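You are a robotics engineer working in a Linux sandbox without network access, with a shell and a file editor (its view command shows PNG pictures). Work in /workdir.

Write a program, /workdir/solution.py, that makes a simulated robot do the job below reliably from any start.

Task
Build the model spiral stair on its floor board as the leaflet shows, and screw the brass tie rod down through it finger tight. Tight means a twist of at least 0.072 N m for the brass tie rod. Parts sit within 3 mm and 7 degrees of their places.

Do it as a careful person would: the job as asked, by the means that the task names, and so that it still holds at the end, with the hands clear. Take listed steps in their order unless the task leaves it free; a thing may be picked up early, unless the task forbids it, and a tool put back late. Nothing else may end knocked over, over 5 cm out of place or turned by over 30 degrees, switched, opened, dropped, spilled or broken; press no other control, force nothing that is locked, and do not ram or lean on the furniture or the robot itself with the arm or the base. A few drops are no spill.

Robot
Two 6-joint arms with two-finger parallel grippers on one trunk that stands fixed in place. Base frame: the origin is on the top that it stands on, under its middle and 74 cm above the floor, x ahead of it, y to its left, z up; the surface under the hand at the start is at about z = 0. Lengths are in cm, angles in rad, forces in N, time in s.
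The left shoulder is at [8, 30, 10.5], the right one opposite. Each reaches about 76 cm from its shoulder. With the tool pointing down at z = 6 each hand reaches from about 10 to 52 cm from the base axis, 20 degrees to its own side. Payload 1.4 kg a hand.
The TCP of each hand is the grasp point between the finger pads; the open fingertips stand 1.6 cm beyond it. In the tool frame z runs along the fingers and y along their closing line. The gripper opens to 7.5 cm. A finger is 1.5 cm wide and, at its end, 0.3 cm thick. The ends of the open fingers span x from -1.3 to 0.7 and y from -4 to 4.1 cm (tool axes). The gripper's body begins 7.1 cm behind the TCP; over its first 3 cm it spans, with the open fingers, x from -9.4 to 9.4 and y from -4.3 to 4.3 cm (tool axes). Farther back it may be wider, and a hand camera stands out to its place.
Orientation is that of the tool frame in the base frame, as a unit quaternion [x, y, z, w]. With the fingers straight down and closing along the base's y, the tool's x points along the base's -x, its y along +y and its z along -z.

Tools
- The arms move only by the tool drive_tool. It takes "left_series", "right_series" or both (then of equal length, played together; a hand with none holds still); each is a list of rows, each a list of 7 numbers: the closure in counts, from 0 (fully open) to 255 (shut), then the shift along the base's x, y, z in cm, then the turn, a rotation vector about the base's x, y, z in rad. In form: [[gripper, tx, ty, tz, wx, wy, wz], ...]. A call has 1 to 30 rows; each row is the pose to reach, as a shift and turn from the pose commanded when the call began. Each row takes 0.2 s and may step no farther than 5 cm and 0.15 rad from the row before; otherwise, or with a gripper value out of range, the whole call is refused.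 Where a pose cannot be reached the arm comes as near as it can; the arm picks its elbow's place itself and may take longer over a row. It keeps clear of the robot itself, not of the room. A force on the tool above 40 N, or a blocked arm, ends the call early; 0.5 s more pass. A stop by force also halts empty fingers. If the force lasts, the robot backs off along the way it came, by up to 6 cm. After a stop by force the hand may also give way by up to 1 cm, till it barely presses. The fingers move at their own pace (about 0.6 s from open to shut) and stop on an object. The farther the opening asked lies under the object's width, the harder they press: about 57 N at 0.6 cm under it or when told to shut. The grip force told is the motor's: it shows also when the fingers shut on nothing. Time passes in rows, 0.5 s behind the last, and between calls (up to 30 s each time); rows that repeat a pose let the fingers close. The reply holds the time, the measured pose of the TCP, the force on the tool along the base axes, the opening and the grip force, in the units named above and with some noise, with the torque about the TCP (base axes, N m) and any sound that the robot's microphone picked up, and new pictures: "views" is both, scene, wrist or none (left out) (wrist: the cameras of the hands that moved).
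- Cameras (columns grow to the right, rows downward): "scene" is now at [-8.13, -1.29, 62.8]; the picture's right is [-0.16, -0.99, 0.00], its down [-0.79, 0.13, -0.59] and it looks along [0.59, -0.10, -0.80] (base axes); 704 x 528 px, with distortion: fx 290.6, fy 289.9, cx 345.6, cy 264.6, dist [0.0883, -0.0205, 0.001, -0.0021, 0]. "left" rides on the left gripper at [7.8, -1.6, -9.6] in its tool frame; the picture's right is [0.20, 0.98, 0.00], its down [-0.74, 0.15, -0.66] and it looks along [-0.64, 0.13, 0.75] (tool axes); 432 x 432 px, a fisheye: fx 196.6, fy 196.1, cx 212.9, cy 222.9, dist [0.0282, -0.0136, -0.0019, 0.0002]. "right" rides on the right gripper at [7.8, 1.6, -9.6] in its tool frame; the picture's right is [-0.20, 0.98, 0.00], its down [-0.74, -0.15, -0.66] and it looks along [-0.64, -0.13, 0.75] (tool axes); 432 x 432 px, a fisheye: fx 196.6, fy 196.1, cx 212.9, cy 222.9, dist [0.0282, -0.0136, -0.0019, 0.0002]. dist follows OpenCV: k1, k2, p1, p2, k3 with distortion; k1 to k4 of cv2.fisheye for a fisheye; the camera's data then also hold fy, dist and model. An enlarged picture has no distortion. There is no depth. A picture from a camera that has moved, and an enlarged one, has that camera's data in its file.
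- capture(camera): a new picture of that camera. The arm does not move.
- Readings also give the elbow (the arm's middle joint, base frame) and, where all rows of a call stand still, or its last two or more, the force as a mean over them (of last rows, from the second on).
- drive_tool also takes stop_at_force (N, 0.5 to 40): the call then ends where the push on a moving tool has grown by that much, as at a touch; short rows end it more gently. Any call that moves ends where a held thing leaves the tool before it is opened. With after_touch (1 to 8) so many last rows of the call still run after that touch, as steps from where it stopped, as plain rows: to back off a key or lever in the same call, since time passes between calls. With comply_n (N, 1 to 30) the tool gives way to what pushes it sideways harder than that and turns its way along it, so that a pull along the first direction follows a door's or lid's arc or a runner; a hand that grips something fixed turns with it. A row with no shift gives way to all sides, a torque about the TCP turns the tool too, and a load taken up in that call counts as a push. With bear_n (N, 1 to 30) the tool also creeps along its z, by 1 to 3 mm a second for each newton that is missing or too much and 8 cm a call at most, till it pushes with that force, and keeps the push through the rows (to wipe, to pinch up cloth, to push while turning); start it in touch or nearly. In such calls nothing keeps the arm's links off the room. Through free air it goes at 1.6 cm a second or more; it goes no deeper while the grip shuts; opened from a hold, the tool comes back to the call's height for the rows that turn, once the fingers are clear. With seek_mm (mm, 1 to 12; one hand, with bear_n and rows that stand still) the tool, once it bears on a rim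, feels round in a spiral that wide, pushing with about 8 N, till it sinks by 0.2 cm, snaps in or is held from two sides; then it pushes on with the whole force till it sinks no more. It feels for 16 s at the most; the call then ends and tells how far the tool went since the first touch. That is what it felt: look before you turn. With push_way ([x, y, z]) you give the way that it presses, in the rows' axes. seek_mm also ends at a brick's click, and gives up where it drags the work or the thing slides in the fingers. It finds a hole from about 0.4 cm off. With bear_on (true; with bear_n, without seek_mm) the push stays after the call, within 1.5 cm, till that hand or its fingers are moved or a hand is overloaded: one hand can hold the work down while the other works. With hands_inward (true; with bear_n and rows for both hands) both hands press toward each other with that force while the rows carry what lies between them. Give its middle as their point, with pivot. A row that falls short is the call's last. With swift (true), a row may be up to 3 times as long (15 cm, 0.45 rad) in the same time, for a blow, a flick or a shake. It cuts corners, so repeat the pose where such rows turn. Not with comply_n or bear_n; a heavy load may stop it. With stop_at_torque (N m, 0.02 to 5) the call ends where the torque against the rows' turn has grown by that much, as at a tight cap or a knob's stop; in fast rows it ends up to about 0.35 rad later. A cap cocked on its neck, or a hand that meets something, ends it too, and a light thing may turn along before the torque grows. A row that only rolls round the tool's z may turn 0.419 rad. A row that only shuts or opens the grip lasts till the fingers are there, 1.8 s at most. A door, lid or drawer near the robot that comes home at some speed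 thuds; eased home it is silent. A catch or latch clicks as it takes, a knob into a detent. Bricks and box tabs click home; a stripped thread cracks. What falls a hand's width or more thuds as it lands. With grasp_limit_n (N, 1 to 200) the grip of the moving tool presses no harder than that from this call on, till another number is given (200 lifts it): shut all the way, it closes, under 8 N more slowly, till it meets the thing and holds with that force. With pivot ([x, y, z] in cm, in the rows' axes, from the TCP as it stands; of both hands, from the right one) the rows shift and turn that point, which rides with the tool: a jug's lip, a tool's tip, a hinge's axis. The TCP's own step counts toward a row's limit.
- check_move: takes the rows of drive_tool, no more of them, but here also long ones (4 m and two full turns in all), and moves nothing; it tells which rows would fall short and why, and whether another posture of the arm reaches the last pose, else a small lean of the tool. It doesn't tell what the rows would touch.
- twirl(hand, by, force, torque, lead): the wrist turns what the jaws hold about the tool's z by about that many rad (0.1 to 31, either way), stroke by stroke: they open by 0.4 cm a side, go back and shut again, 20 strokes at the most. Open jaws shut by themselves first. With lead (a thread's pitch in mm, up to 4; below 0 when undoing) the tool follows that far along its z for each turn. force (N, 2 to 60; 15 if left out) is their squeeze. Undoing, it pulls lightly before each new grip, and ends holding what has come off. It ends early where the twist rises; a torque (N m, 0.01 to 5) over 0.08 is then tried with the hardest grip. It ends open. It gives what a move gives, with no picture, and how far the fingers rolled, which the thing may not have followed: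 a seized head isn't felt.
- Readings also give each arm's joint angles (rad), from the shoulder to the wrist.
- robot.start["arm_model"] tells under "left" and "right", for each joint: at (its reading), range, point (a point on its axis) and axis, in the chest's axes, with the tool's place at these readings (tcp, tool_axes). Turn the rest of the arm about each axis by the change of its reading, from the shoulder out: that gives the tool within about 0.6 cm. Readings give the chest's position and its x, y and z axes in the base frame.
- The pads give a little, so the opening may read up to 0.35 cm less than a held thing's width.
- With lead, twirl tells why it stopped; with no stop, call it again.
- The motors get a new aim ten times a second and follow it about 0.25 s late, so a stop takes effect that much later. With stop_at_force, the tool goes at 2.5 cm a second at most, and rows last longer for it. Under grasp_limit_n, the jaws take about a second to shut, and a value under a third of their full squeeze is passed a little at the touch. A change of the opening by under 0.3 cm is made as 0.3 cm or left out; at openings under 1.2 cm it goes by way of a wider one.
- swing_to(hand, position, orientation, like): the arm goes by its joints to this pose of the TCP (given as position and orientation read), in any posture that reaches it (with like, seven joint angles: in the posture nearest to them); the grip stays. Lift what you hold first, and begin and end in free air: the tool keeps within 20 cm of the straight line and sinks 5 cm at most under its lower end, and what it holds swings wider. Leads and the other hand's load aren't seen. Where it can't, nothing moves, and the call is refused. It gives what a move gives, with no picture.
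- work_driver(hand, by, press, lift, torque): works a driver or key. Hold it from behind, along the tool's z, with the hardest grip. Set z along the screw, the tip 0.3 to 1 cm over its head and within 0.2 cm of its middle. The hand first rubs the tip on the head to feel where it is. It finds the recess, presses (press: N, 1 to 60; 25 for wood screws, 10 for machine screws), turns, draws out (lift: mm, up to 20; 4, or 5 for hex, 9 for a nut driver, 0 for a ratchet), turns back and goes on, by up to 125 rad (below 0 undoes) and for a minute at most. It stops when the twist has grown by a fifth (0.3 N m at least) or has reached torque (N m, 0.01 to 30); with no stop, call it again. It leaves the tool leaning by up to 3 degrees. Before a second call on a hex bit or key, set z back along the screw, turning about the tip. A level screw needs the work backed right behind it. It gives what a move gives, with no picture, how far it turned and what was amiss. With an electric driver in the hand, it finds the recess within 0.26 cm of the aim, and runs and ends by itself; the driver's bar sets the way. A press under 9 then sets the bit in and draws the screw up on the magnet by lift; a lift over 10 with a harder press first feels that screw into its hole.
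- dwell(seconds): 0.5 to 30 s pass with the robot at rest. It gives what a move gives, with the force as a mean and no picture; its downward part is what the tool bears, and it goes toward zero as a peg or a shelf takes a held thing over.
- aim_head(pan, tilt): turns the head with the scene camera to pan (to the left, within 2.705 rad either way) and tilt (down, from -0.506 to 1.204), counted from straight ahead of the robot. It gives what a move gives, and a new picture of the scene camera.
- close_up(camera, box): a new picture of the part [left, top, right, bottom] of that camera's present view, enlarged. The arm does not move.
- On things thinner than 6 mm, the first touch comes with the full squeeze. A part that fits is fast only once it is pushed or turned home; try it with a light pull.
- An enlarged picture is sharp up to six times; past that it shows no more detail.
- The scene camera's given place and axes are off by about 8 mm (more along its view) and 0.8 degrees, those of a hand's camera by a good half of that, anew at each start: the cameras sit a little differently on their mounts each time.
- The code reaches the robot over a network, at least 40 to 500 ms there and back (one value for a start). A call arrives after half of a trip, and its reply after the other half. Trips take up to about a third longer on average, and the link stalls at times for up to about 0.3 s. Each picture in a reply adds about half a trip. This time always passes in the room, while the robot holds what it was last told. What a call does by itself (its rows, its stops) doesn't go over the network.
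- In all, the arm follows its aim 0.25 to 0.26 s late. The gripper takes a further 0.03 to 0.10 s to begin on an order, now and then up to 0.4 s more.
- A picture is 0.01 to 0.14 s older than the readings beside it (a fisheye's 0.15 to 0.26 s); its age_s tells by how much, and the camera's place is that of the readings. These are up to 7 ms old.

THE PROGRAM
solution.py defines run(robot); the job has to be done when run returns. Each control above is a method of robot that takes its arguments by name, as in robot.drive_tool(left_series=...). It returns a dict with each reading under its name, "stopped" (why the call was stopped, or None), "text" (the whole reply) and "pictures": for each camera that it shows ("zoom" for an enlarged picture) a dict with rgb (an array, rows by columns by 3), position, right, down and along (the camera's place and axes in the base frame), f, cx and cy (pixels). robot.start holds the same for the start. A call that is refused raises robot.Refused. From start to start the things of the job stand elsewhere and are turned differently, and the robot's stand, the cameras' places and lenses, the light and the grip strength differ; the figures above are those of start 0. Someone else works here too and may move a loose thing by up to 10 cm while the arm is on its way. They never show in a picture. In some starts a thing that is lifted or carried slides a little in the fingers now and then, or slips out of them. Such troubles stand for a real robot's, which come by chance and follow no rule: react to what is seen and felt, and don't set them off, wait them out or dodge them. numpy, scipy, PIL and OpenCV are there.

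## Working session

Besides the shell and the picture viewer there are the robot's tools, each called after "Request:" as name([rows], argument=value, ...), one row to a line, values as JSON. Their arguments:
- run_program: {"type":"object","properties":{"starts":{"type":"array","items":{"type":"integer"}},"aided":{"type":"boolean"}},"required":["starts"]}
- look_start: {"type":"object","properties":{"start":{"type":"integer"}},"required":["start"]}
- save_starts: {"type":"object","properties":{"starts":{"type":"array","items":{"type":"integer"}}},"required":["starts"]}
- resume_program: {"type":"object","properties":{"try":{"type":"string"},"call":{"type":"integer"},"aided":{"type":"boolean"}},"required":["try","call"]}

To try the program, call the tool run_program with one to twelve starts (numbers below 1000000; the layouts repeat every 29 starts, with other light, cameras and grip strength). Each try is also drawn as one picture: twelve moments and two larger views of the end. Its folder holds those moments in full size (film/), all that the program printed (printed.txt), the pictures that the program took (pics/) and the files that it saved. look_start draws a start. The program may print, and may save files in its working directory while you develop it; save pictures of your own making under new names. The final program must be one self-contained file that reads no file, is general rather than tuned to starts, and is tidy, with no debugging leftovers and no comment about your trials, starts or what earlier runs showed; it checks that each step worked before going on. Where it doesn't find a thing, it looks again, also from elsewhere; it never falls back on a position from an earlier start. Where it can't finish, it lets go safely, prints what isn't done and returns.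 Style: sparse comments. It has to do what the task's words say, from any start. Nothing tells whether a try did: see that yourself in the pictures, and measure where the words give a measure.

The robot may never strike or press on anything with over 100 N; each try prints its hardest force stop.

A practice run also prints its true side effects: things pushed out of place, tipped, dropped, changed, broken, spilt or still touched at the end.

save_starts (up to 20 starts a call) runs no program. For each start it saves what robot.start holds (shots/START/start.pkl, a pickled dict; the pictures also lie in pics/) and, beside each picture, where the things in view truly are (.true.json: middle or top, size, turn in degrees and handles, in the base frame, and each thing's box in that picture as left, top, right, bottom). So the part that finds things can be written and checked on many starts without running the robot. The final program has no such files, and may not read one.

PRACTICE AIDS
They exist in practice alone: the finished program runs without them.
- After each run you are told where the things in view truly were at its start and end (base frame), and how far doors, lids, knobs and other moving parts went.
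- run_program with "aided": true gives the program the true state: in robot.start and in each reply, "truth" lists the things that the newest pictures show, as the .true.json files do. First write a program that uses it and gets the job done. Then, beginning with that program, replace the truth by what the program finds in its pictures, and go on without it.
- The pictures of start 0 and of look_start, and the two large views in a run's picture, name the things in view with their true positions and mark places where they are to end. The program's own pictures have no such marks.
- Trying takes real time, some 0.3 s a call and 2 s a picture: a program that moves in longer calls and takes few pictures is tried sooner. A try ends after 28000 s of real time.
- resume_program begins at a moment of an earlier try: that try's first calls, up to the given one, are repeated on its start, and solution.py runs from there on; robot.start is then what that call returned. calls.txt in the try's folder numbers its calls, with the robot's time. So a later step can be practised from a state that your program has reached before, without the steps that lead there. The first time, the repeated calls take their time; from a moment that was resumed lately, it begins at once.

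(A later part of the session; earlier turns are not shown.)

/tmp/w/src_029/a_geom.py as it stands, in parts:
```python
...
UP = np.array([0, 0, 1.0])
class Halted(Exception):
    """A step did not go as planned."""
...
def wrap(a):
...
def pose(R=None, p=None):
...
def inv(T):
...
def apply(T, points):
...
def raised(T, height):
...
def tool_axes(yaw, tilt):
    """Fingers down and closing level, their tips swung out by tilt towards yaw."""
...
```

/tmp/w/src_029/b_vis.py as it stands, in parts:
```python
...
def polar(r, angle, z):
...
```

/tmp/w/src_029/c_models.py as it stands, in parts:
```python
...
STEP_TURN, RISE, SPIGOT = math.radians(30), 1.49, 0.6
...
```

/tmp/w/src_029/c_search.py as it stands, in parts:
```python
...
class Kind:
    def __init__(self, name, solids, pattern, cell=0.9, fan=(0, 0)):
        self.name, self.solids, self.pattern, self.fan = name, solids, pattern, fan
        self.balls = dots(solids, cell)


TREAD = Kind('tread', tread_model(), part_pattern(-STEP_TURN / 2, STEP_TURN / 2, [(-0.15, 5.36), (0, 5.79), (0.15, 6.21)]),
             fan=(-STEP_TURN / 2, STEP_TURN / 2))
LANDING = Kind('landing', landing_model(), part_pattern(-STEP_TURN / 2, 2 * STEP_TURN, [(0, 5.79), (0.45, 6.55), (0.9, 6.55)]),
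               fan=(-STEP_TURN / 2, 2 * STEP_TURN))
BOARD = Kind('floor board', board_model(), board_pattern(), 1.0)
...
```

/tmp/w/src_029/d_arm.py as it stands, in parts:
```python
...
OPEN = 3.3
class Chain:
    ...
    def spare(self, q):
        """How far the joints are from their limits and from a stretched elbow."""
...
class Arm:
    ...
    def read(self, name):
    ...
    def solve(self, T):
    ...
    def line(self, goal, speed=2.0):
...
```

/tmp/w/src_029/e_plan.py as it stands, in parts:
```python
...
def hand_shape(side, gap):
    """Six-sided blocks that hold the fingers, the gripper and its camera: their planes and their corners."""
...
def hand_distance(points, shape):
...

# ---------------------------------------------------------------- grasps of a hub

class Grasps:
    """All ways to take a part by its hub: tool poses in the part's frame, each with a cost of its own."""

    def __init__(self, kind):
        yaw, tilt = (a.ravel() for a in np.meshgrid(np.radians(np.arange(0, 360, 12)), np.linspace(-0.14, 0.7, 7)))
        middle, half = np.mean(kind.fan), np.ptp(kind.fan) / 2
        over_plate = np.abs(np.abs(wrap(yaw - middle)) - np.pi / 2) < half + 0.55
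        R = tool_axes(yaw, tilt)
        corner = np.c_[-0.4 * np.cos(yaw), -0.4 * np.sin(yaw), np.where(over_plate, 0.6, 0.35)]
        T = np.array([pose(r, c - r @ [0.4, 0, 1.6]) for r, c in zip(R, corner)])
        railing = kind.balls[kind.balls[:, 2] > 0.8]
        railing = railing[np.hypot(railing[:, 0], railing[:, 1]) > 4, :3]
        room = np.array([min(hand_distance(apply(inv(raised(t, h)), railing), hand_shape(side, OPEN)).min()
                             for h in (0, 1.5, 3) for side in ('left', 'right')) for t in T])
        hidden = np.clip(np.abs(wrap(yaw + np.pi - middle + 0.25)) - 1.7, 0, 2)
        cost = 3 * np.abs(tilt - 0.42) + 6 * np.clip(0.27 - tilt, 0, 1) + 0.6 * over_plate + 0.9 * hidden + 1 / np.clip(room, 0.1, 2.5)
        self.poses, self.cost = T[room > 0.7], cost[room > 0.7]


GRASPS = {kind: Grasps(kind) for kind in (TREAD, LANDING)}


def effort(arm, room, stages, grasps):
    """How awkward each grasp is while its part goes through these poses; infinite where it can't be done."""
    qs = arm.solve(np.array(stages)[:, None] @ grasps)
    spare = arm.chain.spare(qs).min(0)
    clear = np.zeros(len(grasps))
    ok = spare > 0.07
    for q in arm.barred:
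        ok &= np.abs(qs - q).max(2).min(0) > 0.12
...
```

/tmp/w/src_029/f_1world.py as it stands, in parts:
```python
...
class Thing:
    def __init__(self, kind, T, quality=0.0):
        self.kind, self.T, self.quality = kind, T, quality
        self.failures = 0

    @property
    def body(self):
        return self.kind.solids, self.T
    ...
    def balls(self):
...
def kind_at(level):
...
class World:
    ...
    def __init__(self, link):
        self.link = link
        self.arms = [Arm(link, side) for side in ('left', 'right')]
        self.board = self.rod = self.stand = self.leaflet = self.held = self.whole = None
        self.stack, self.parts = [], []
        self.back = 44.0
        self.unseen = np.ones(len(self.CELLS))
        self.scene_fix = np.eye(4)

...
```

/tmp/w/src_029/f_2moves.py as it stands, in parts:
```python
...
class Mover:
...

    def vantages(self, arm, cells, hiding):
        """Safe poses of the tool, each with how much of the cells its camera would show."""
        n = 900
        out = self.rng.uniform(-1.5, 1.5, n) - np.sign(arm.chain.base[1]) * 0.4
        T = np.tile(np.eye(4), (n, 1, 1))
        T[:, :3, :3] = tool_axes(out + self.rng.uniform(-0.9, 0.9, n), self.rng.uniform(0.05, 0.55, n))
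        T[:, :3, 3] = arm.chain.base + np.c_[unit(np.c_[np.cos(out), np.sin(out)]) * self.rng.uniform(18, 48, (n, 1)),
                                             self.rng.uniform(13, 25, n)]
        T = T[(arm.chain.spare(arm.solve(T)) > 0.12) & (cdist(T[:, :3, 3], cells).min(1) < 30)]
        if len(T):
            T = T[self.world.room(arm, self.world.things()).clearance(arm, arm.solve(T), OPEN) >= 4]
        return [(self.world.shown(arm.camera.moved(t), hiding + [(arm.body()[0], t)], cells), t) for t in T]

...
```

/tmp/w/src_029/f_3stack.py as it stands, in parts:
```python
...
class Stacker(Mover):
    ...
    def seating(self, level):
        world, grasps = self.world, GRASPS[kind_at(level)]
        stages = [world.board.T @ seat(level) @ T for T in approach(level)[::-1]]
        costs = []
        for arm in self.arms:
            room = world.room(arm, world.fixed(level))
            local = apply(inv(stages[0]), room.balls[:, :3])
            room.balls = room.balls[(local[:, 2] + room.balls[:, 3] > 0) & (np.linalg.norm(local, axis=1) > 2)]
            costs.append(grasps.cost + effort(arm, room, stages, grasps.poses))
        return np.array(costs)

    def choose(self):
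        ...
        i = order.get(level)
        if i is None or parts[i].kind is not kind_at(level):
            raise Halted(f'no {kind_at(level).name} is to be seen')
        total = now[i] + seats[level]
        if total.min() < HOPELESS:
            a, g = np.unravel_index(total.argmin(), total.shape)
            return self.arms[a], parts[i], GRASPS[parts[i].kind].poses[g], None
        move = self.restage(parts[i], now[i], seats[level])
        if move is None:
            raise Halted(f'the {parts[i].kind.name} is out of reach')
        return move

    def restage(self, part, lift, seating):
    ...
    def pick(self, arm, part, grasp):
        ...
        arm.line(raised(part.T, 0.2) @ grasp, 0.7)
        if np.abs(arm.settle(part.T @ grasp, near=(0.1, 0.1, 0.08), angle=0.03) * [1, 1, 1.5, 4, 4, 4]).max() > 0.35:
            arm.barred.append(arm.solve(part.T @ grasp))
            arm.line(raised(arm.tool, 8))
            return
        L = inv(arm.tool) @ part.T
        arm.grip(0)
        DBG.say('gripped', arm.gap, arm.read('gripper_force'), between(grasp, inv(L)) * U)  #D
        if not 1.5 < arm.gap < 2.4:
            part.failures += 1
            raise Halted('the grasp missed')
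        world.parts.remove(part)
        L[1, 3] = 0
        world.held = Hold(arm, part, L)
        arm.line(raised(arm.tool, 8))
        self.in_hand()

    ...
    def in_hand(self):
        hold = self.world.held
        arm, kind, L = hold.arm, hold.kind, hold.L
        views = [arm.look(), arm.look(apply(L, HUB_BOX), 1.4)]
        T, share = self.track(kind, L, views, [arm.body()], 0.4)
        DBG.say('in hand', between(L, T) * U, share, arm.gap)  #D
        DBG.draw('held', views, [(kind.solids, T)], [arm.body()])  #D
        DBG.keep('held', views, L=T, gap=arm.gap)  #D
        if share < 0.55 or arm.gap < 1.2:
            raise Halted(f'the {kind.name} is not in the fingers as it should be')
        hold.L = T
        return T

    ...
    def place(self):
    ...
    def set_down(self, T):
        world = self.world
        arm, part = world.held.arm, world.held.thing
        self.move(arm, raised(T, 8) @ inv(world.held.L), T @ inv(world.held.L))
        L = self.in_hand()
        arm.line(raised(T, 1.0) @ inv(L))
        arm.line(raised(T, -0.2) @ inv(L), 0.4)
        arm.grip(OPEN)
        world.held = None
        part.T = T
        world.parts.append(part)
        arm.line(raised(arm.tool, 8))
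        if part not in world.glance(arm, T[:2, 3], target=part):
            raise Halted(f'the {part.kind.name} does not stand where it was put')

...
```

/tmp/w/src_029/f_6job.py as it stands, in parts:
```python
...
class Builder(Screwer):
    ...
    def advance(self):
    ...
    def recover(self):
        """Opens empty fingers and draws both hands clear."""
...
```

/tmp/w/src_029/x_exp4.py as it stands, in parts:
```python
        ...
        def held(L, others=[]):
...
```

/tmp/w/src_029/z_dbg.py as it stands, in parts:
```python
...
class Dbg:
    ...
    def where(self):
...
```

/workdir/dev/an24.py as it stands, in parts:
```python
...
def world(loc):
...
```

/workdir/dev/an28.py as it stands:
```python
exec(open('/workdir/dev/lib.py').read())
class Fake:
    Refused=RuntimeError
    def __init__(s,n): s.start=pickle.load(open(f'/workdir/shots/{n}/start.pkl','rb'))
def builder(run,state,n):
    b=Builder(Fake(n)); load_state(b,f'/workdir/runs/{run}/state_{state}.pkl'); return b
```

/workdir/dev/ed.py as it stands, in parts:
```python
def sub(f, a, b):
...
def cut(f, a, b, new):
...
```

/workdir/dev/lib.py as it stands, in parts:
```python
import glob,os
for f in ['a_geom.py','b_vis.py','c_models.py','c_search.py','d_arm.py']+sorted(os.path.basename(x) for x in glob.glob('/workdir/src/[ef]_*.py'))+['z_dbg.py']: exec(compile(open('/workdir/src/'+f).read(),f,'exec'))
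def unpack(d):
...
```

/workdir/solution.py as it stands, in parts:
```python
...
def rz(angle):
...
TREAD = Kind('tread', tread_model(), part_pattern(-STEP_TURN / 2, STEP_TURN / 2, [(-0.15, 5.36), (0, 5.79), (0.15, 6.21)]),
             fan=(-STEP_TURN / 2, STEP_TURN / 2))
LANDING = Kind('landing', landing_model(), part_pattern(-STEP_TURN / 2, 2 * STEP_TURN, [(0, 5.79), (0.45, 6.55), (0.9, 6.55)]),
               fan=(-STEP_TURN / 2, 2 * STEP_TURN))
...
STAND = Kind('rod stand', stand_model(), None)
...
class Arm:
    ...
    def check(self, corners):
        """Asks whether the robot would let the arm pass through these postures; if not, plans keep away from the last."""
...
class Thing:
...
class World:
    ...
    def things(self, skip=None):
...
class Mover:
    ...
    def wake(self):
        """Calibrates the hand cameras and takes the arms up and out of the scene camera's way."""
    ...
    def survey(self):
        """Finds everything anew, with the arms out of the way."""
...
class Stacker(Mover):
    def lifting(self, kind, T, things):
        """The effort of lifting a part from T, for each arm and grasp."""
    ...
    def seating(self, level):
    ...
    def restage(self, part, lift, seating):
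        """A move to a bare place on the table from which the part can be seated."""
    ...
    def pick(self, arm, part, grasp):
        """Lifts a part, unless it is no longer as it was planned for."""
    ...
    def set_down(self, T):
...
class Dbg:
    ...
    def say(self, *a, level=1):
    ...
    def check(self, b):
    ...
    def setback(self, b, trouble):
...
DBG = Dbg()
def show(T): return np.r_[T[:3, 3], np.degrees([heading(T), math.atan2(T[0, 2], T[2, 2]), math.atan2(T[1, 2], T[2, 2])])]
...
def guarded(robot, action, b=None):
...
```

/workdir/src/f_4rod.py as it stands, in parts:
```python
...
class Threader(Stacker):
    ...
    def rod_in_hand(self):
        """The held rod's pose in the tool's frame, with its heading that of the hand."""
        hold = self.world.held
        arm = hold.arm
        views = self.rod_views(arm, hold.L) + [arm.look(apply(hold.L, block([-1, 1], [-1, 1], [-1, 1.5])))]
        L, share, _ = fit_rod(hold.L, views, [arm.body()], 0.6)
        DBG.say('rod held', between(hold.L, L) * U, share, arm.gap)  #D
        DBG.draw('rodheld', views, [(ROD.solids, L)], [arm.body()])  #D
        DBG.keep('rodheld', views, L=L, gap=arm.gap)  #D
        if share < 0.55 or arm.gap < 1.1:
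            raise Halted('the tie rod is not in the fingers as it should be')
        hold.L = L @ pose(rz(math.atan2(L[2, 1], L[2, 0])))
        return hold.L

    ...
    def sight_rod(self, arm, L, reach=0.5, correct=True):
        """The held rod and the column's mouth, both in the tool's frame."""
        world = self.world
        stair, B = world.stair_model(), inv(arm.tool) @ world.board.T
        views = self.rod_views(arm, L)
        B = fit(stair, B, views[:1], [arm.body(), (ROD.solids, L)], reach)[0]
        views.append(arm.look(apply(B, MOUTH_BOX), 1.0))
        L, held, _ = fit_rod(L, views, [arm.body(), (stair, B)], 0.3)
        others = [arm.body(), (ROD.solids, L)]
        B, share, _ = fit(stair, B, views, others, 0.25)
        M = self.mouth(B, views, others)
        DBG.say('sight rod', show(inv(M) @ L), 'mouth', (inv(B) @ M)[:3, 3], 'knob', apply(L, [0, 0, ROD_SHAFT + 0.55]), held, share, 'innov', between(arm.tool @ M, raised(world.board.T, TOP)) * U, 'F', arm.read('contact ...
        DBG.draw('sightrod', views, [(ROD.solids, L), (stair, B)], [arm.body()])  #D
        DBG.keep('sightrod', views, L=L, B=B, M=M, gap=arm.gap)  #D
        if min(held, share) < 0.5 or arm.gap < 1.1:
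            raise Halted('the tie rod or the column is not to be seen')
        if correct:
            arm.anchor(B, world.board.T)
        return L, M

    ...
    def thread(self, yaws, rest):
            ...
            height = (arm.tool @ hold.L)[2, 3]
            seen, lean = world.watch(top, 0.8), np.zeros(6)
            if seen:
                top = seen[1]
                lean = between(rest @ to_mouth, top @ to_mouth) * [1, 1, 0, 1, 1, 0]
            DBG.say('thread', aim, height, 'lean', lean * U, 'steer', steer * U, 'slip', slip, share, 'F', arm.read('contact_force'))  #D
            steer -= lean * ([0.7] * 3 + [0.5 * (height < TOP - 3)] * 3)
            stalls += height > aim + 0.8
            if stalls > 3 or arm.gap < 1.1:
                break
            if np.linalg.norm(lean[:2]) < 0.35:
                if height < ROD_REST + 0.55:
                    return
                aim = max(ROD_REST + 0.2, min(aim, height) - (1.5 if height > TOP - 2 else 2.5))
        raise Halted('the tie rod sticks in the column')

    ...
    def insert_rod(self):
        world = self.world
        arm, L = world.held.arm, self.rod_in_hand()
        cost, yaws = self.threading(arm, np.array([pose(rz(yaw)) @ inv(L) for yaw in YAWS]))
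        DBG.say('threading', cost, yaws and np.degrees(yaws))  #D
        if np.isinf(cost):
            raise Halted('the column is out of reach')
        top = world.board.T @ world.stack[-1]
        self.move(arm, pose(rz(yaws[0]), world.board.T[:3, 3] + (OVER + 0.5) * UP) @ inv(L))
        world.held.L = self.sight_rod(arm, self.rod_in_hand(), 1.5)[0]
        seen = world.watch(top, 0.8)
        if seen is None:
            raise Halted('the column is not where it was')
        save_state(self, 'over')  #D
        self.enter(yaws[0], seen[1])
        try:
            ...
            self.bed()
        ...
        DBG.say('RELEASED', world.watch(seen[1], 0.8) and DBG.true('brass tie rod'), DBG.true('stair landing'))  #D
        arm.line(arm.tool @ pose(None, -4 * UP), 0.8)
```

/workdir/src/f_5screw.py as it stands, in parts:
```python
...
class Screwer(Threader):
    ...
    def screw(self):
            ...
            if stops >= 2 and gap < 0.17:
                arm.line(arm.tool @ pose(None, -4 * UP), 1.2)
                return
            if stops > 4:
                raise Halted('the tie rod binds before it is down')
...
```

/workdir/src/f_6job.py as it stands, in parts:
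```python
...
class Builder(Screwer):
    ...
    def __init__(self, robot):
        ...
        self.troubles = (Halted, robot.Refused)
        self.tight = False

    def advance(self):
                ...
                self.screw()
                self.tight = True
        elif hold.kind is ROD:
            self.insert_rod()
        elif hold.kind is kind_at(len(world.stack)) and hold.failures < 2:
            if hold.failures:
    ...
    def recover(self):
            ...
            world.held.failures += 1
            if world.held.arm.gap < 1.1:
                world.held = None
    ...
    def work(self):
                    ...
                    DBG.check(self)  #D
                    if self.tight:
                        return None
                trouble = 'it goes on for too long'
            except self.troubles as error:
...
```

```bash
cd /workdir; cat > /tmp/w/e1.py <<'E'
exec(open('/workdir/dev/ed.py').read())
cut('e_plan.py', "class Grasps:", "GRASPS = ", '''class Grasps:
    """All ways to take a part: tool poses in the part's frame, each with a cost of its own.
    Those by the handrail serve only to move it to a better place."""

    def __init__(self, kind):
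        tilts = np.linspace(-0.42, 0.7, 9)
        yaw, tilt = (a.ravel() for a in np.meshgrid(np.radians(np.arange(0, 360, 12)), tilts))
        middle, half = np.mean(kind.fan), np.ptp(kind.fan) / 2
        over_plate = np.abs(np.abs(wrap(yaw - middle)) - np.pi / 2) < half + 0.55
        height = np.where(over_plate, 0.6, 0.35) + np.maximum(0, -0.29 * np.cos(tilt) - 1.29 * np.sin(tilt))
        corner = np.c_[-0.4 * np.cos(yaw), -0.4 * np.sin(yaw), height]
        T = np.array([pose(R, c - R @ [0.4, 0, 1.6]) for R, c in zip(tool_axes(yaw, tilt), corner)])
        railing = kind.balls[kind.balls[:, 2] > 0.8]
        railing = railing[np.hypot(railing[:, 0], railing[:, 1]) > 4, :3]
        room = np.array([min(hand_distance(apply(inv(raised(t, h)), railing), hand_shape(side, OPEN)).min()
                             for h in (0, 1.5, 3) for side in ('left', 'right')) for t in T])
        hidden = np.clip(np.abs(wrap(yaw + np.pi - middle + 0.25)) - 1.7, 0, 2)
        cost = 3 * np.abs(tilt - 0.42) + 6 * np.clip(0.27 - tilt, 0, 1) + 0.6 * over_plate + 0.9 * hidden + 1 / np.clip(room, 0.1, 2.5)

        side, lean = (a.ravel() for a in np.meshgrid([-np.pi / 2, np.pi / 2], np.r_[-0.7, -0.56, tilts]))
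        rail = [pose(R, polar(6, *kind.post) - R @ [-0.4, 0, 0.5]) for R in tool_axes(kind.post[0] + side, lean)]
        self.poses, self.cost = np.vstack([T[room > 0.7], rail]), np.r_[cost[room > 0.7], 5 + 2 * np.abs(lean)]


def by_rail(grasps):
    return np.hypot(grasps[..., 0, 3], grasps[..., 1, 3]) > 4


''')
sub('e_plan.py', "> 0.12\n", "> 0.07\n")
sub('e_plan.py', "# ---------------------------------------------------------------- grasps of a hub", "# ---------------------------------------------------------------- grasps")
sub('c_search.py', "cell=0.9, fan=(0, 0)):\n        self.name, self.solids, self.pattern, self.fan = name, solids, pattern, fan", "cell=0.9, fan=None, post=None):\n        self.name, self.solids, self.pattern, self.fan, self.post = name, solids, pattern, fan, post")
sub('c_search.py', "fan=(-STEP_TURN / 2, STEP_TURN / 2))", "fan=(-STEP_TURN / 2, STEP_TURN / 2), post=(0, 5.79))")
sub('c_search.py', "fan=(-STEP_TURN / 2, 2 * STEP_TURN))", "fan=(-STEP_TURN / 2, 2 * STEP_TURN), post=(0.436, 6.55))")
sub('f_1world.py', '''        self.failures = 0


def detect''', '''        self.gap, self.failures = arm.gap, 0

    @property
    def lost(self):
        return self.arm.gap < 0.85 * self.gap - 0.2


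def detect''')
sub('f_3stack.py', "costs.append(grasps.cost + effort(arm, room, stages, grasps.poses))", "costs.append(np.where(by_rail(grasps.poses), np.inf, grasps.cost + effort(arm, room, stages, grasps.poses)))")
sub('f_3stack.py', '''        if move is None:
            raise Halted(f'the {parts[i].kind.name} is out of reach')''', '''        if move is None:
            for arm in self.arms:
                arm.barred.clear()
            raise Halted(f'the {parts[i].kind.name} is out of reach')''')
sub('f_3stack.py', '''        if not 1.5 < arm.gap < 2.4:
            part.failures += 1''', '''        if abs(arm.gap - (0.2 if by_rail(grasp) else 1.95)) > 0.45:
            part.failures += 1''')
sub('f_3stack.py', "L[1, 3] = 0\n", "L[1, 3] = inv(grasp)[1, 3]\n")
sub('f_3stack.py', "if share < 0.55 or arm.gap < 1.2:", "if share < 0.55 or hold.lost:")
sub('f_4rod.py', "if share < 0.55 or arm.gap < 1.1:", "if share < 0.55 or hold.lost:")
sub('f_4rod.py', "if min(held, share) < 0.5 or arm.gap < 1.1:", "if min(held, share) < 0.5 or world.held.lost:")
sub('f_4rod.py', "if stalls > 3 or arm.gap < 1.1:", "if stalls > 3 or hold.lost:")
sub('f_6job.py', "if world.held.arm.gap < 1.1:", "if world.held.lost:")
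sub('f_6job.py', "elif hold.kind is kind_at(len(world.stack)) and hold.failures < 2:", "elif hold.kind is kind_at(len(world.stack)) and hold.failures < 2 and not by_rail(inv(hold.L)):")
sub('f_3stack.py', '''        L = self.in_hand()
        arm.line(raised(T, 1.0) @ inv(L))''', '''        with contextlib.suppress(Halted):
            self.in_hand()
        L = world.held.L
        arm.line(raised(T, 1.0) @ inv(L))''')
sub('f_2moves.py', "    def vantages(", '''    def draw_back(self, arm):
        """Takes the open fingers off the knob, backwards or, if the joints won't have that, upwards."""
        goals = arm.tool @ pose(None, -4 * UP), raised(arm.tool, 3)
        arm.line(max(goals, key=lambda T: min(arm.chain.spare(arm.solve(T)), 0.01)), 0.8)

    def vantages(''')
sub('f_4rod.py', "        arm.line(arm.tool @ pose(None, -4 * UP), 0.8)\n", "        self.draw_back(arm)\n")
sub('f_5screw.py', '''                arm.line(arm.tool @ pose(None, -4 * UP), 1.2)
                return
''', '''                world.tight = True
                self.draw_back(arm)
                return
''')
sub('f_1world.py', "self.stack, self.parts = [], []\n", "self.stack, self.parts, self.tight = [], [], False\n")
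sub('f_6job.py', "        self.tight = False\n", "")
sub('f_6job.py', "                self.tight = True\n", "")
sub('f_6job.py', '''                    if self.tight:
                        return None
''', '''                    if self.world.tight:
                        return None
''')
sub('z_dbg.py', "b.tight", "b.world.tight")
E
python3 /tmp/w/e1.py; sed -n 20,80p src/f_6job.py
```

```text
            self.insert_rod()
        elif hold.kind is kind_at(len(world.stack)) and hold.failures < 2 and not by_rail(inv(hold.L)):
            if hold.failures:
                self.in_hand()
            self.place()
        else:
            self.set_down(hold.thing.T)

    def recover(self):
        """Opens empty fingers and draws both hands clear."""
        world = self.world
        if world.held:
            world.held.failures += 1
            if world.held.lost:
                world.held = None
        for arm in self.arms:
            if world.load(arm) is None and abs(arm.gap - OPEN) > 0.3:
                arm.grip(OPEN)
            self.back_off(arm)

    def work(self):
        for setback in range(self.SETBACKS):
            try:
                if setback:
                    self.recover()
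                else:
                    self.wake()
                self.survey()
                for _ in range(60):
                    try:
                        self.advance()
                    except Barred:
                        DBG.say('BARRED', DBG.where())  #D
                        if self.world.held:
                            self.world.held.failures += 1
                    DBG.check(self)  #D
                    if self.world.tight:
                        return None
                trouble = 'it goes on for too long'
            except self.troubles as error:
                trouble = str(error)
                DBG.say('SETBACK', trouble, DBG.where())  #D
                DBG.setback(self, trouble)  #D
        return trouble

    def withdraw(self):
        for action in [self.recover] + [functools.partial(self.park, arm) for arm in self.arms]:
            with contextlib.suppress(*self.troubles):
                action()


def run(robot):
    builder = Builder(robot)
    trouble = builder.work()
    builder.withdraw()
    if trouble:
        world = builder.world
        print(f'Not done ({trouble}): {len(world.stack)} of {TREADS + 1} parts are stacked, and the tie rod is',
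              'not tight.' if world.threaded else 'not in the column.')
```

```bash
cd /workdir; cat > /tmp/w/e2.py <<'E'
exec(open('/workdir/dev/ed.py').read())
sub('e_plan.py', "np.r_[-0.7, -0.56, tilts]))", "np.linspace(-1, 1, 9) * (0.64 if kind is TREAD else 0.3)))")
cut('f_6job.py', "    def work(self):", "    def withdraw", '''    def proceed(self):
        for _ in range(80):
            try:
                self.advance()
            except Barred:
                DBG.say('BARRED', DBG.where())  #D
                if self.world.held:
                    self.world.held.failures += 1
            DBG.check(self)  #D
            if self.world.tight:
                return
        raise Halted('it goes on for too long')

    def work(self):
        """Does the job, looking at everything anew after each setback; gives the trouble that ended it, if any."""
        trouble = None
        for _ in range(self.SETBACKS):
            try:
                if trouble:
                    self.recover()
                else:
                    self.wake()
                self.survey()
                self.proceed()
            except self.troubles as error:
                trouble = str(error)
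                DBG.say('SETBACK', trouble, DBG.where())  #D
                DBG.setback(self, trouble)  #D
            if self.world.tight:
                return None
        return trouble

''')
E
python3 /tmp/w/e2.py; cat > src/x_exp16.py <<'E'
def run(robot):
    def action(b):
        b.wake(); b.survey()
        w = b.world
        near = sorted(w.parts, key=lambda p: min(np.linalg.norm(p.T[:2, 3] - a.chain.base[:2]) for a in b.arms))
        for part in near[:2] + [p for p in w.parts if p.kind is LANDING]:
            for attempt in range(8):
                try:
                    lift = np.where(by_rail(GRASPS[part.kind].poses), b.lifting(part.kind, part.T, w.things(part)), np.inf)
                    DBG.say('RAILS', np.sort(lift[np.isfinite(lift)]))
                    arm, _, grasp, spot = b.restage(part, lift, b.seating(3 if part.kind is TREAD else 9))
                    DBG.say('CHOSE', arm.side, part.kind.name, show(part.T), 'grasp yaw', np.degrees(math.atan2(-grasp[1, 0], -grasp[0, 0])), 'tilt', math.asin(-grasp[2, 0]), show(spot))
                    b.pick(arm, part, grasp)
                    if w.held:
                        b.set_down(spot)
                        DBG.say('PUT', show(part.T), show(spot))
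                        break
                except Barred:
                    DBG.say('BARRED', DBG.where())
    guarded(robot, action)
E
./build.sh x_exp16.py; python3 dev/undef.py solution.py | grep -v "unused local"
```

```text
unused globals ['Grasps', 'Resumed', 'load_state', 'os', 'run']
unused methods []
```

Request:
run_program(starts=[37,40,29], aided=true)

```text
start 37: the program ran to its end; ended at 166 s after 108 calls; force stops 0; side effects: none; picture: runs/031_start37/film.png
truly, at the start (base frame, cm): stair floor board middle [30.8, -8.4, 3.2], turned -87.0 degrees; stair tread middle [15.9, 21.7, 3.3], turned 101.0 degrees; stair tread middle [15.6, -25.5, 3.3], turned -34.0 degrees; stair tread middle [47.3, 1.6, 3.3], turned 147.0 degrees; stair tread middle [37.6, 9.4, 3.3], turned 79.0 degrees; stair tread middle [46.4, -9.9, 3.3], turned -118.0 degrees; stair tread middle [35.8, -25.6, 3.3], turned -90.0 degrees; stair tread middle [41.8, 19.8, 3.3], turned 139.0 degrees; stair tread middle [43.7, -23.7, 3.3], turned -64.0 degrees; stair tread middle [21.3, 8.3, 3.3], turned -38.0 degrees; stair landing middle [26.3, -31.4, 3.4], turned 36.0 degrees; brass tie rod middle [25.4, 19.1, 9.6], turned 90.0 degrees; fire log pack middle [35.0, 35.0, 0.9], turned -82.0 degrees; brick panel pack middle [24.5, 35.0, 0.8], turned -10.0 degrees; brown card box right lid wing middle [32.5, 45.9, 0.2], turned to 0.0 degrees (shut 90.0, open 0.0); brown card box right back ear middle [23.8, 44.8, 0.2], turned to 0.0 degrees (shut 90.0, open 0.0)
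truly, at the end (base frame, cm): stair floor board middle [30.8, -8.4, 3.2], turned -87.0 degrees; stair tread middle [14.3, 7.2, 3.3], turned -40.0 degrees; stair tread middle [12.4, -9.3, 3.3], turned -24.0 degrees; stair tread middle [47.3, 1.6, 3.3], turned 147.0 degrees; stair tread middle [37.6, 9.4, 3.3], turned 79.0 degrees; stair tread middle [46.4, -9.9, 3.3], turned -118.0 degrees; stair tread middle [35.8, -25.6, 3.3], turned -90.0 degrees; stair tread middle [41.8, 19.8, 3.3], turned 139.0 degrees; stair tread middle [43.7, -23.7, 3.3], turned -64.0 degrees; stair tread middle [21.3, 8.3, 3.3], turned -38.0 degrees; stair landing middle [33.8, -37.7, 3.4], turned 69.0 degrees; brass tie rod middle [25.4, 19.1, 9.6], turned 90.0 degrees; brown card box back wall middle [23.8, 55.0, 0.2], turned to -0.0 degrees (shut 90.0, open 0.0); brown card box middle [14.8, 55.0, 0.2], turned -90.0 degrees; red doll t-shirt middle [35.8, -57.8, 2.0], its own corners (two of the hem, then the upper outer ends) [[31.4, -55.7, 0.1], [34.6, -56.1, 0.2], [29.6, -54.8, 0.3], [38.9, -63.2, 0.1]], the middle of its top edge [36.6, -50.9, 0.2], 28% lying open; brown card box right back ear middle [23.8, 44.8, 0.2], turned to 0.0 degrees (shut 90.0, open 0.0)
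truly, parts that move: brown card box right lid wing turns from 90 (shut) to 0 (open) degrees: 0 at the start, 0 to 0 on the way, 0 at the end; brown card box right back ear turns from 90 (shut) to 0 (open) degrees: 0 at the start, 0 to 0 on the way, 0 at the end; brown card box back wall turns from 90 (shut) to 0 (open) degrees: -0 at the start, -0 to -0 on the way, -0 at the end; brown card box lid turns from 90 (shut) to 0 (open) degrees: -0 at the start, -0 to -0 on the way, -0 at the end; brown card box right side turns from 90 (shut) to 0 (open) degrees: -0 at the start, -0 to -0 on the way, -0 at the end; brown card box right front ear turns from 90 (shut) to 0 (open) degrees: -0 at the start, -0 to -0 on the way, -0 at the end
real 210 cpu 31 stack 0 tight False []

start 40: the program ran to its end; ended at 168 s after 106 calls; force stops 0; side effects: none; picture: runs/031_start40/film.png
truly, at the start (base frame, cm): stair floor board middle [32.5, -8.0, 3.2], turned -90.0 degrees; stair tread middle [42.9, 21.2, 3.3], turned 34.0 degrees; stair tread middle [17.8, -14.8, 3.3], turned -178.0 degrees; stair tread middle [31.4, 7.7, 3.3], turned 34.0 degrees; stair tread middle [34.5, -24.9, 3.3], turned 144.0 degrees; stair tread middle [41.5, 9.1, 3.3], turned -4.0 degrees; stair tread middle [32.0, -38.3, 3.3], turned -122.0 degrees; stair tread middle [21.3, 9.4, 3.3], turned 121.0 degrees; stair tread middle [17.2, -26.2, 3.3], turned -36.0 degrees; stair tread middle [16.5, -4.3, 3.3], turned 161.0 degrees; stair landing middle [48.0, -18.1, 3.4], turned -141.0 degrees; brass tie rod middle [25.4, 19.1, 9.6], turned 90.0 degrees; fire log pack middle [35.0, 35.0, 0.9], turned -82.0 degrees; brick panel pack middle [24.5, 35.0, 0.8], turned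 -10.0 degrees; brown card box right lid wing middle [32.5, 45.9, 0.2], turned to 0.0 degrees (shut 90.0, open 0.0); brown card box right back ear middle [23.8, 44.8, 0.2], turned to 0.0 degrees (shut 90.0, open 0.0)
truly, at the end (base frame, cm): stair floor board middle [32.5, -8.0, 3.2], turned -90.0 degrees; stair tread middle [42.9, 21.2, 3.3], turned 34.0 degrees; stair tread middle [37.4, -34.3, 3.3], turned 115.0 degrees; stair tread middle [31.4, 7.7, 3.3], turned 34.0 degrees; stair tread middle [34.5, -24.9, 3.3], turned 144.0 degrees; stair tread middle [41.5, 9.1, 3.3], turned -4.0 degrees; stair tread middle [32.0, -38.3, 3.3], turned -122.0 degrees; stair tread middle [21.3, 9.4, 3.3], turned 121.0 degrees; stair tread middle [25.0, -35.3, 3.3], turned -110.0 degrees; stair tread middle [16.5, -4.3, 3.3], turned 161.0 degrees; stair landing middle [20.6, -22.0, 3.4], turned -46.0 degrees; brass tie rod middle [25.4, 19.1, 9.6], turned 90.0 degrees; brown card box back wall middle [23.8, 55.0, 0.2], turned to -0.0 degrees (shut 90.0, open 0.0); brown card box right back ear middle [23.8, 44.8, 0.2], turned to 0.0 degrees (shut 90.0, open 0.0); brown card box middle [14.8, 55.0, 0.2], turned -90.0 degrees; brown card box lid middle [32.3, 55.0, 0.2], turned to -0.0 degrees (shut 90.0, open 0.0)
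truly, parts that move: brown card box right lid wing turns from 90 (shut) to 0 (open) degrees: 0 at the start, 0 to 0 on the way, 0 at the end; brown card box right back ear turns from 90 (shut) to 0 (open) degrees: 0 at the start, 0 to 0 on the way, 0 at the end; brown card box back wall turns from 90 (shut) to 0 (open) degrees: -0 at the start, -0 to -0 on the way, -0 at the end; brown card box lid turns from 90 (shut) to 0 (open) degrees: -0 at the start, -0 to -0 on the way, -0 at the end
real 210 cpu 30 stack 0 tight False []

start 29: the program ran to its end; ended at 116 s after 66 calls; force stops 0; side effects: none; picture: runs/031_start29/film.png
truly, at the start (base frame, cm): stair floor board middle [32.5, -8.0, 3.2], turned -90.0 degrees; stair tread middle [44.3, 15.2, 3.3], turned -130.0 degrees; stair tread middle [15.7, -24.9, 3.3], turned -155.0 degrees; stair tread middle [34.1, 8.7, 3.3], turned 165.0 degrees; stair tread middle [23.8, 8.8, 3.3], turned 57.0 degrees; stair tread middle [17.0, 18.1, 3.3], turned -55.0 degrees; stair tread middle [42.8, -29.6, 3.3], turned 51.0 degrees; stair tread middle [17.2, -9.2, 3.3], turned -127.0 degrees; stair tread middle [26.7, -26.8, 3.3], turned 8.0 degrees; stair tread middle [33.4, 23.6, 3.3], turned -114.0 degrees; stair landing middle [47.1, -1.9, 3.4], turned -101.0 degrees; brass tie rod middle [25.4, 19.1, 9.6], turned 90.0 degrees; fire log pack middle [35.0, 35.0, 0.9], turned -82.0 degrees; brick panel pack middle [24.5, 35.0, 0.8], turned -10.0 degrees; brown card box right lid wing middle [32.5, 45.9, 0.2], turned to 0.0 degrees (shut 90.0, open 0.0); brown card box right back ear middle [23.8, 44.8, 0.2], turned to 0.0 degrees (shut 90.0, open 0.0)
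truly, at the end (base frame, cm): stair floor board middle [32.5, -8.0, 3.2], turned -90.0 degrees; stair tread middle [44.3, 15.2, 3.3], turned -130.0 degrees; stair tread middle [15.7, -24.9, 3.3], turned -155.0 degrees; stair tread middle [34.1, 8.7, 3.3], turned 165.0 degrees; stair tread middle [23.8, 8.8, 3.3], turned 57.0 degrees; stair tread middle [30.5, -39.7, 3.3], turned -136.0 degrees; stair tread middle [42.8, -29.6, 3.3], turned 51.0 degrees; stair tread middle [17.2, -9.2, 3.3], turned -127.0 degrees; stair tread middle [26.7, -26.8, 3.3], turned 8.0 degrees; stair tread middle [33.4, 23.6, 3.3], turned -114.0 degrees; stair landing middle [47.1, -1.9, 3.4], turned -101.0 degrees; brass tie rod middle [25.4, 19.1, 9.6], turned 90.0 degrees; brown card box back wall middle [23.8, 55.0, 0.2], turned to -0.0 degrees (shut 90.0, open 0.0); brown card box middle [14.8, 55.0, 0.2], turned -90.0 degrees; brown card box right back ear middle [23.8, 44.8, 0.2], turned to 0.0 degrees (shut 90.0, open 0.0); brown card box lid middle [32.3, 55.0, 0.2], turned to -0.0 degrees (shut 90.0, open 0.0)
truly, parts that move: brown card box right lid wing turns from 90 (shut) to 0 (open) degrees: 0 at the start, 0 to 0 on the way, 0 at the end; brown card box right back ear turns from 90 (shut) to 0 (open) degrees: 0 at the start, 0 to 0 on the way, 0 at the end; brown card box back wall turns from 90 (shut) to 0 (open) degrees: -0 at the start, -0 to -0 on the way, -0 at the end; brown card box lid turns from 90 (shut) to 0 (open) degrees: -0 at the start, -0 to -0 on the way, -0 at the end; brown card box right side turns from 90 (shut) to 0 (open) degrees: -0 at the start, -0 to -0 on the way, -0 at the end
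ERR TypeError('cannot unpack non-iterable NoneType object')
real 176 cpu 55 stack 0 tight False []
```

```bash
cd /workdir; for s in 37 40 29; do echo == $s; grep -E "RAILS|CHOSE|PUT|BARRED|gripped|in hand|near|TEXT|STOPPED|restage|Error" runs/031_start$s/log.txt | cut -c1-190; done
```

```text
== 37
[23 17s] RAILS [4.51 5.71 7.04 8.16]
[24 17s] restage tread [ 13.84 -23.8    0.   -34.24   0.     0.  ] 9.18 [ 10.19  -7.64   0.   -23.61   0.     0.  ] 151
[24 17s] CHOSE right tread [ 13.84 -23.8    0.   -34.24   0.     0.  ] grasp yaw 90.0 tilt 0.16 [ 10.19  -7.64   0.   -23.61   0.     0.  ]
[34 42s] near [ 0.15 -0.44 -0.25 -0.45  0.31 -0.6 ] 0.906
[39 50s] gripped 0.32 29.2 [ 0.5   0.29  0.76 -0.16  0.25  0.09]
[42 52s] in hand [-1.21  1.42 -2.06 -1.46  0.22  1.13] 0.93 0.32
[46 56s] in hand [-0.02  0.23  0.23 -0.02 -0.04  0.02] 0.913 0.32
[51 65s] PUT [ 10.19  -7.64   0.   -23.61   0.     0.  ] [ 10.19  -7.64   0.   -23.61   0.     0.  ]
[51 65s] RAILS [ 8.62 11.77]
[54 71s] restage tread [ 16.69  19.21   0.   101.     0.     0.  ] 11.751 [ 11.42   8.57   0.   -39.89   0.     0.  ] 151
[54 71s] CHOSE left tread [ 16.69  19.21   0.   101.     0.     0.  ] grasp yaw -90.0 tilt 0.32 [ 11.42   8.57   0.   -39.89   0.     0.  ]
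[64 95s] near [ 0.09 -1.37  1.62 -0.47 -0.16  0.38] 0.898
[68 102s] gripped 0.32 28.9 [-0.32  0.77  0.16  0.84 -0.48  0.28]
[71 105s] in hand [-2.37  0.13  0.04 -0.62 -0.32 -2.43] 0.815 0.32
[76 113s] in hand [-1.78 -2.78  0.8   0.02  0.11  0.1 ] 0.848 0.32
[81 122s] PUT [ 11.42   8.57   0.   -39.89   0.     0.  ] [ 11.42   8.57   0.   -39.89   0.     0.  ]
[81 122s] RAILS [1.42 1.56 1.76 2.08 2.69 4.22]
[85 132s] restage landing [ 25.68 -34.13   0.    36.33   0.     0.  ] 8.816 [ 35.39 -40.64   0.    70.09   0.     0.  ] 151
[85 132s] CHOSE right landing [ 25.68 -34.13   0.    36.33   0.     0.  ] grasp yaw -65.019 tilt 0.3 [ 35.39 -40.64   0.    70.09   0.     0.  ]
[92 144s] near [-0.35  0.48 -0.04  0.04  0.24 -0.24] 0.965
[96 151s] gripped 0.32 29.1 [0.18 0.35 0.46 0.45 0.38 0.01]
[99 154s] in hand [ 0.12 -1.96  0.21  1.29  0.6  -0.81] 0.976 0.29
[103 158s] in hand [ 0.48  0.48 -0.65  0.02 -0.11  0.15] 0.976 0.29
[108 166s] PUT [ 35.39 -40.64   0.    70.09   0.     0.  ] [ 35.39 -40.64   0.    70.09   0.     0.  ]
== 40
[23 18s] RAILS [2.75 2.92 3.   4.63]
[24 18s] restage tread [ 15.06 -25.43   0.   -35.9    0.     0.  ] 8.571 [  26.26  -34.14    0.   -110.79    0.      0.  ] 151
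[24 18s] CHOSE right tread [ 15.06 -25.43   0.   -35.9    0.     0.  ] grasp yaw 90.0 tilt 0.16 [  26.26  -34.14    0.   -110.79    0.      0.  ]
[35 44s] near [ 0.53 -1.   -0.11 -0.66  0.21 -0.65] 0.94
[39 51s] gripped 0.32 33.2 [-0.07 -0.51 -0.02 -0.65  0.12  0.01]
[42 54s] in hand [-1.33  0.77 -1.48 -1.42  0.48  1.47] 0.879 0.32
[46 59s] in hand [ 0.41 -0.24 -0.27 -0.07 -0.02  0.07] 0.895 0.32
[51 68s] PUT [  26.26  -34.14    0.   -110.79    0.      0.  ] [  26.26  -34.14    0.   -110.79    0.      0.  ]
[51 68s] RAILS [ 3.59  3.62  4.18  4.31  6.3   7.05  8.46 10.5  11.6 ]
[54 72s] restage tread [  20.35  -15.43    0.   -178.84    0.      0.  ] 9.316 [ 39.23 -37.45   0.   114.44   0.     0.  ] 151
[54 72s] CHOSE right tread [  20.35  -15.43    0.   -178.84    0.      0.  ] grasp yaw -90.0 tilt 0.16 [ 39.23 -37.45   0.   114.44   0.     0.  ]
[61 91s] near [ 0.36 -2.34  1.39 -0.47  0.1  -0.01] 0.887
[64 98s] gripped 0.29 32.5 [ 0.83  0.16  0.15  0.42 -0.31  0.1 ]
[67 100s] in hand [-2.49 -1.25  0.17  0.16  0.21 -2.01] 0.87 0.29
[71 106s] in hand [ 0.68  0.34 -0.49 -0.28 -0.07 -0.1 ] 0.896 0.29
[76 115s] PUT [ 39.23 -37.45   0.   114.44   0.     0.  ] [ 39.23 -37.45   0.   114.44   0.     0.  ]
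[76 115s] RAILS [4.16]
[79 120s] restage landing [  49.04  -16.03    0.   -141.41    0.      0.  ] 12.145 [ 17.56 -21.9    0.   -45.59   0.     0.  ] 151
[79 120s] CHOSE right landing [  49.04  -16.03    0.   -141.41    0.      0.  ] grasp yaw 114.981 tilt 0.3 [ 17.56 -21.9    0.   -45.59   0.     0.  ]
[86 136s] near [-0.11 -0.27 -0.65 -0.38  0.35 -0.35] 0.935
[94 149s] gripped 0.32 32.5 [ 1.67 -0.86 -1.92 -0.83 -0.93  0.  ]
[97 152s] in hand [-2.96 -0.45 -0.83  0.42 -0.19  3.07] 0.865 0.32
[101 158s] in hand [-0.32  0.63  0.69 -0.12  0.17 -0.04] 0.953 0.32
[106 167s] PUT [ 17.56 -21.9    0.   -45.59   0.     0.  ] [ 17.56 -21.9    0.   -45.59   0.     0.  ]
== 29
[23 19s] RAILS [3.38 3.62 3.94 5.01 5.47 5.93]
[24 19s] restage tread [ 17.09  20.13   0.   -55.34   0.     0.  ] 9.492 [ 16.73   1.6    0.   164.95   0.     0.  ] 151
[24 19s] CHOSE left tread [ 17.09  20.13   0.   -55.34   0.     0.  ] grasp yaw 90.0 tilt 0.48 [ 16.73   1.6    0.   164.95   0.     0.  ]
[31 49s] RAILS [5.01 5.47 6.75]
[34 56s] restage tread [ 17.09  20.13   0.   -55.34   0.     0.  ] 9.803 [  33.57  -38.07    0.   -142.51    0.      0.  ] 151
[34 56s] CHOSE right tread [ 17.09  20.13   0.   -55.34   0.     0.  ] grasp yaw 90.0 tilt 0.64 [  33.57  -38.07    0.   -142.51    0.      0.  ]
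[44 78s] near [ 2.26 -0.62 -1.76 -0.5   0.13 -0.95] 0.901
[50 89s] gripped 0.3 29.5 [-0.15 -1.09 -0.78  0.69 -0.07  0.04]
[53 92s] in hand [ 0.15  2.46 -2.63 -1.48 -0.03  0.15] 0.845 0.3
[58 101s] in hand [-0.49 -0.8   1.15  3.45 -0.25  4.75] 0.621 0.3
[63 112s] PUT [  33.57  -38.07    0.   -142.51    0.      0.  ] [  33.57  -38.07    0.   -142.51    0.      0.  ]
[63 112s] RAILS []
[66 115s] restage tread [  19.47  -23.58    0.   -155.66    0.      0.  ] inf None 488
    arm, _, grasp, spot = b.restage(part, lift, b.seating(3 if part.kind is TREAD else 9))
TypeError: cannot unpack non-iterable NoneType object
```

```bash
cd /workdir; cat > dev/an33.py <<'E'
exec(open('/workdir/dev/an28.py').read())
b=builder('029_start37','0372',8); w=b.world
for a in b.arms: a.barred=[]
far=[Thing(STAND,pose(None,[40,30,0]))]
for kind,c in ((TREAD,2.6),(LANDING,2.9)):
  for d in (10,11.5,13):
    print(kind.name,'centre distance',d,'; rows: bearing; columns: heading rel. to radial -180..150')
    for bearing in (-0.6,0,0.6):
        row=[]
        for rel in np.radians(np.arange(-180,180,30)):
            h=bearing+rel
            T=pose(rz(h),b.arms[1].chain.base+polar(d,bearing,0)-polar(c,h+np.mean(kind.fan),0))
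            e=b.lifting(kind,T,far).min(0); r=by_rail(GRASPS[kind].poses)
            row.append('%4.1f/%-4.1f'%(e[~r].min(),e[r].min()))
        print('  ',' '.join(row))
E
python3 dev/an33.py
cat > final.py <<'E'
import re, subprocess
names = 'a_geom b_vis c_models c_search d_arm e_plan f_1world f_2moves f_3stack f_4rod f_5screw f_6job'.split()
text = '\n\n'.join(open(f'/workdir/src/{n}.py').read().strip('\n') + '\n' for n in names)
lines = [l for l in text.split('\n') if not l.rstrip().endswith('#D')]
out = '\n'.join(lines)
assert 'DBG' not in out and 'save_state' not in out
open('/workdir/solution.py', 'w').write(out)
subprocess.run(['python3', '-m', 'py_compile', '/workdir/solution.py'], check=True)
print(len(lines), 'lines, longest', max(map(len, lines)))
E
mv final.py dev/final.py; python3 dev/final.py; python3 dev/undef.py solution.py
```

```text
tread centre distance 10 ; rows: bearing; columns: heading rel. to radial -180..150
    1.8/inf   1.9/inf   2.1/inf   4.5/inf   8.7/7.4   inf/inf   inf/inf   8.2/4.5   7.2/3.8   3.3/12.2  2.1/inf   1.8/inf 
    1.9/inf   2.0/inf   2.2/inf   4.5/inf   9.1/7.6   inf/inf   inf/inf   8.1/inf   4.1/4.2   2.8/12.4  2.1/inf   1.9/inf 
    2.0/inf   2.1/inf   2.3/inf   4.2/inf  11.2/7.6   inf/7.5   inf/7.5   8.8/inf   4.4/4.5   2.9/10.0  2.2/13.1  2.0/inf 
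tread centre distance 11.5 ; rows: bearing; columns: heading rel. to radial -180..150
    1.5/inf   1.6/inf   1.8/inf   2.6/inf   4.0/3.9   7.1/3.3   8.6/inf   3.6/3.1   3.1/2.4   2.1/inf   1.7/inf   1.5/inf 
    1.6/inf   1.7/inf   1.8/inf   2.8/inf   4.1/4.0   9.1/3.5   9.5/inf   3.7/3.3   2.7/2.6   2.1/inf   1.7/inf   1.6/inf 
    1.6/inf   1.7/inf   1.8/inf   2.8/inf   7.0/4.0   9.5/3.4  10.3/7.0   4.0/3.4   2.9/2.7   2.1/8.6   1.8/8.4   1.7/inf 
tread centre distance 13 ; rows: bearing; columns: heading rel. to radial -180..150
    1.3/inf   1.4/inf   1.5/inf   1.9/inf   2.5/2.7   3.7/2.7   3.7/3.7   2.4/2.5   2.0/1.8   1.6/9.1   1.5/inf   1.3/inf 
    1.3/inf   1.4/inf   1.5/inf   2.0/inf   2.7/2.8   4.0/2.7   4.2/3.9   2.5/2.6   2.1/1.9   1.7/9.4   1.5/inf   1.3/inf 
    1.4/14.6  1.5/inf   1.5/inf   2.0/inf   3.0/2.8   4.1/2.7   4.5/3.9   2.6/2.7   2.2/1.9   1.7/8.3   1.5/7.1   1.4/13.9
landing centre distance 10 ; rows: bearing; columns: heading rel. to radial -180..150
    1.8/inf   2.1/inf   3.6/inf   8.9/9.8   inf/inf   inf/inf   inf/inf   7.8/4.8   4.9/9.8   2.3/inf   1.9/inf   1.8/inf 
    1.9/inf   2.1/inf   3.8/inf   8.9/10.0  inf/inf   inf/inf   inf/inf   5.3/6.1   2.9/10.1  2.2/inf   2.0/inf   1.8/inf 
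    1.9/inf   2.1/inf   6.1/inf  10.3/10.1  inf/inf   inf/inf   inf/inf   6.5/inf   3.0/10.2  2.3/inf   2.0/inf   1.8/inf 
landing centre distance 11.5 ; rows: bearing; columns: heading rel. to radial -180..150
    1.5/inf   1.6/11.3  2.4/inf   3.7/5.9   8.5/3.9   inf/inf   8.7/inf   3.4/2.8   2.3/8.6   1.7/inf   1.5/inf   1.5/inf 
    1.5/inf   1.7/11.6  2.5/inf   4.2/7.7   8.7/4.2   inf/inf   8.1/inf   3.2/3.0   2.2/8.7   1.7/inf   1.5/inf   1.5/inf 
    1.5/inf   1.7/inf   2.7/inf   5.1/7.8   8.9/4.1   inf/inf   8.7/inf   3.3/3.2   2.2/8.8   1.8/inf   1.5/inf   1.5/inf 
landing centre distance 13 ; rows: bearing; columns: heading rel. to radial -180..150
    1.3/inf   1.4/8.2   1.7/inf   2.4/4.0   3.6/2.9   8.4/inf   3.9/3.4   2.1/2.2   1.7/7.4   1.5/inf   1.3/inf   1.3/inf 
    1.4/inf   1.5/8.5   1.8/inf   2.5/4.1   4.0/3.0   9.0/inf   3.6/3.6   2.2/2.2   1.8/7.5   1.5/inf   1.4/inf   1.4/inf 
    1.5/inf   1.5/8.7   1.9/inf   2.5/4.4   4.2/2.9   9.8/inf   3.9/3.8   2.3/2.3   1.8/6.9   1.5/inf   1.4/inf   1.4/inf 
2261 lines, longest 139
unused local middle in fit 336
unused local arc in plate 403
unused local tip in gripper_model 441
unused local middle in gripper_model 441
unused local root in gripper_model 441
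unused local carrier in gripper_model 441
unused local shown in evidence 498
unused local points in seen_pattern 558
unused local origin in rows 802
unused local whole in follow 838
unused local at in path 850
unused local d in line 863
unused local q in lower 897
unused local step in lower 897
unused local score in pick_out 1245
unused local below in watch 1284
unused local x in wake 1397
unused local y in wake 1397
unused local stages in lifting 1536
unused local room in threading 1843
unused local share in take_rod 1874
unused globals ['Grasps', 'run']
unused methods []
```

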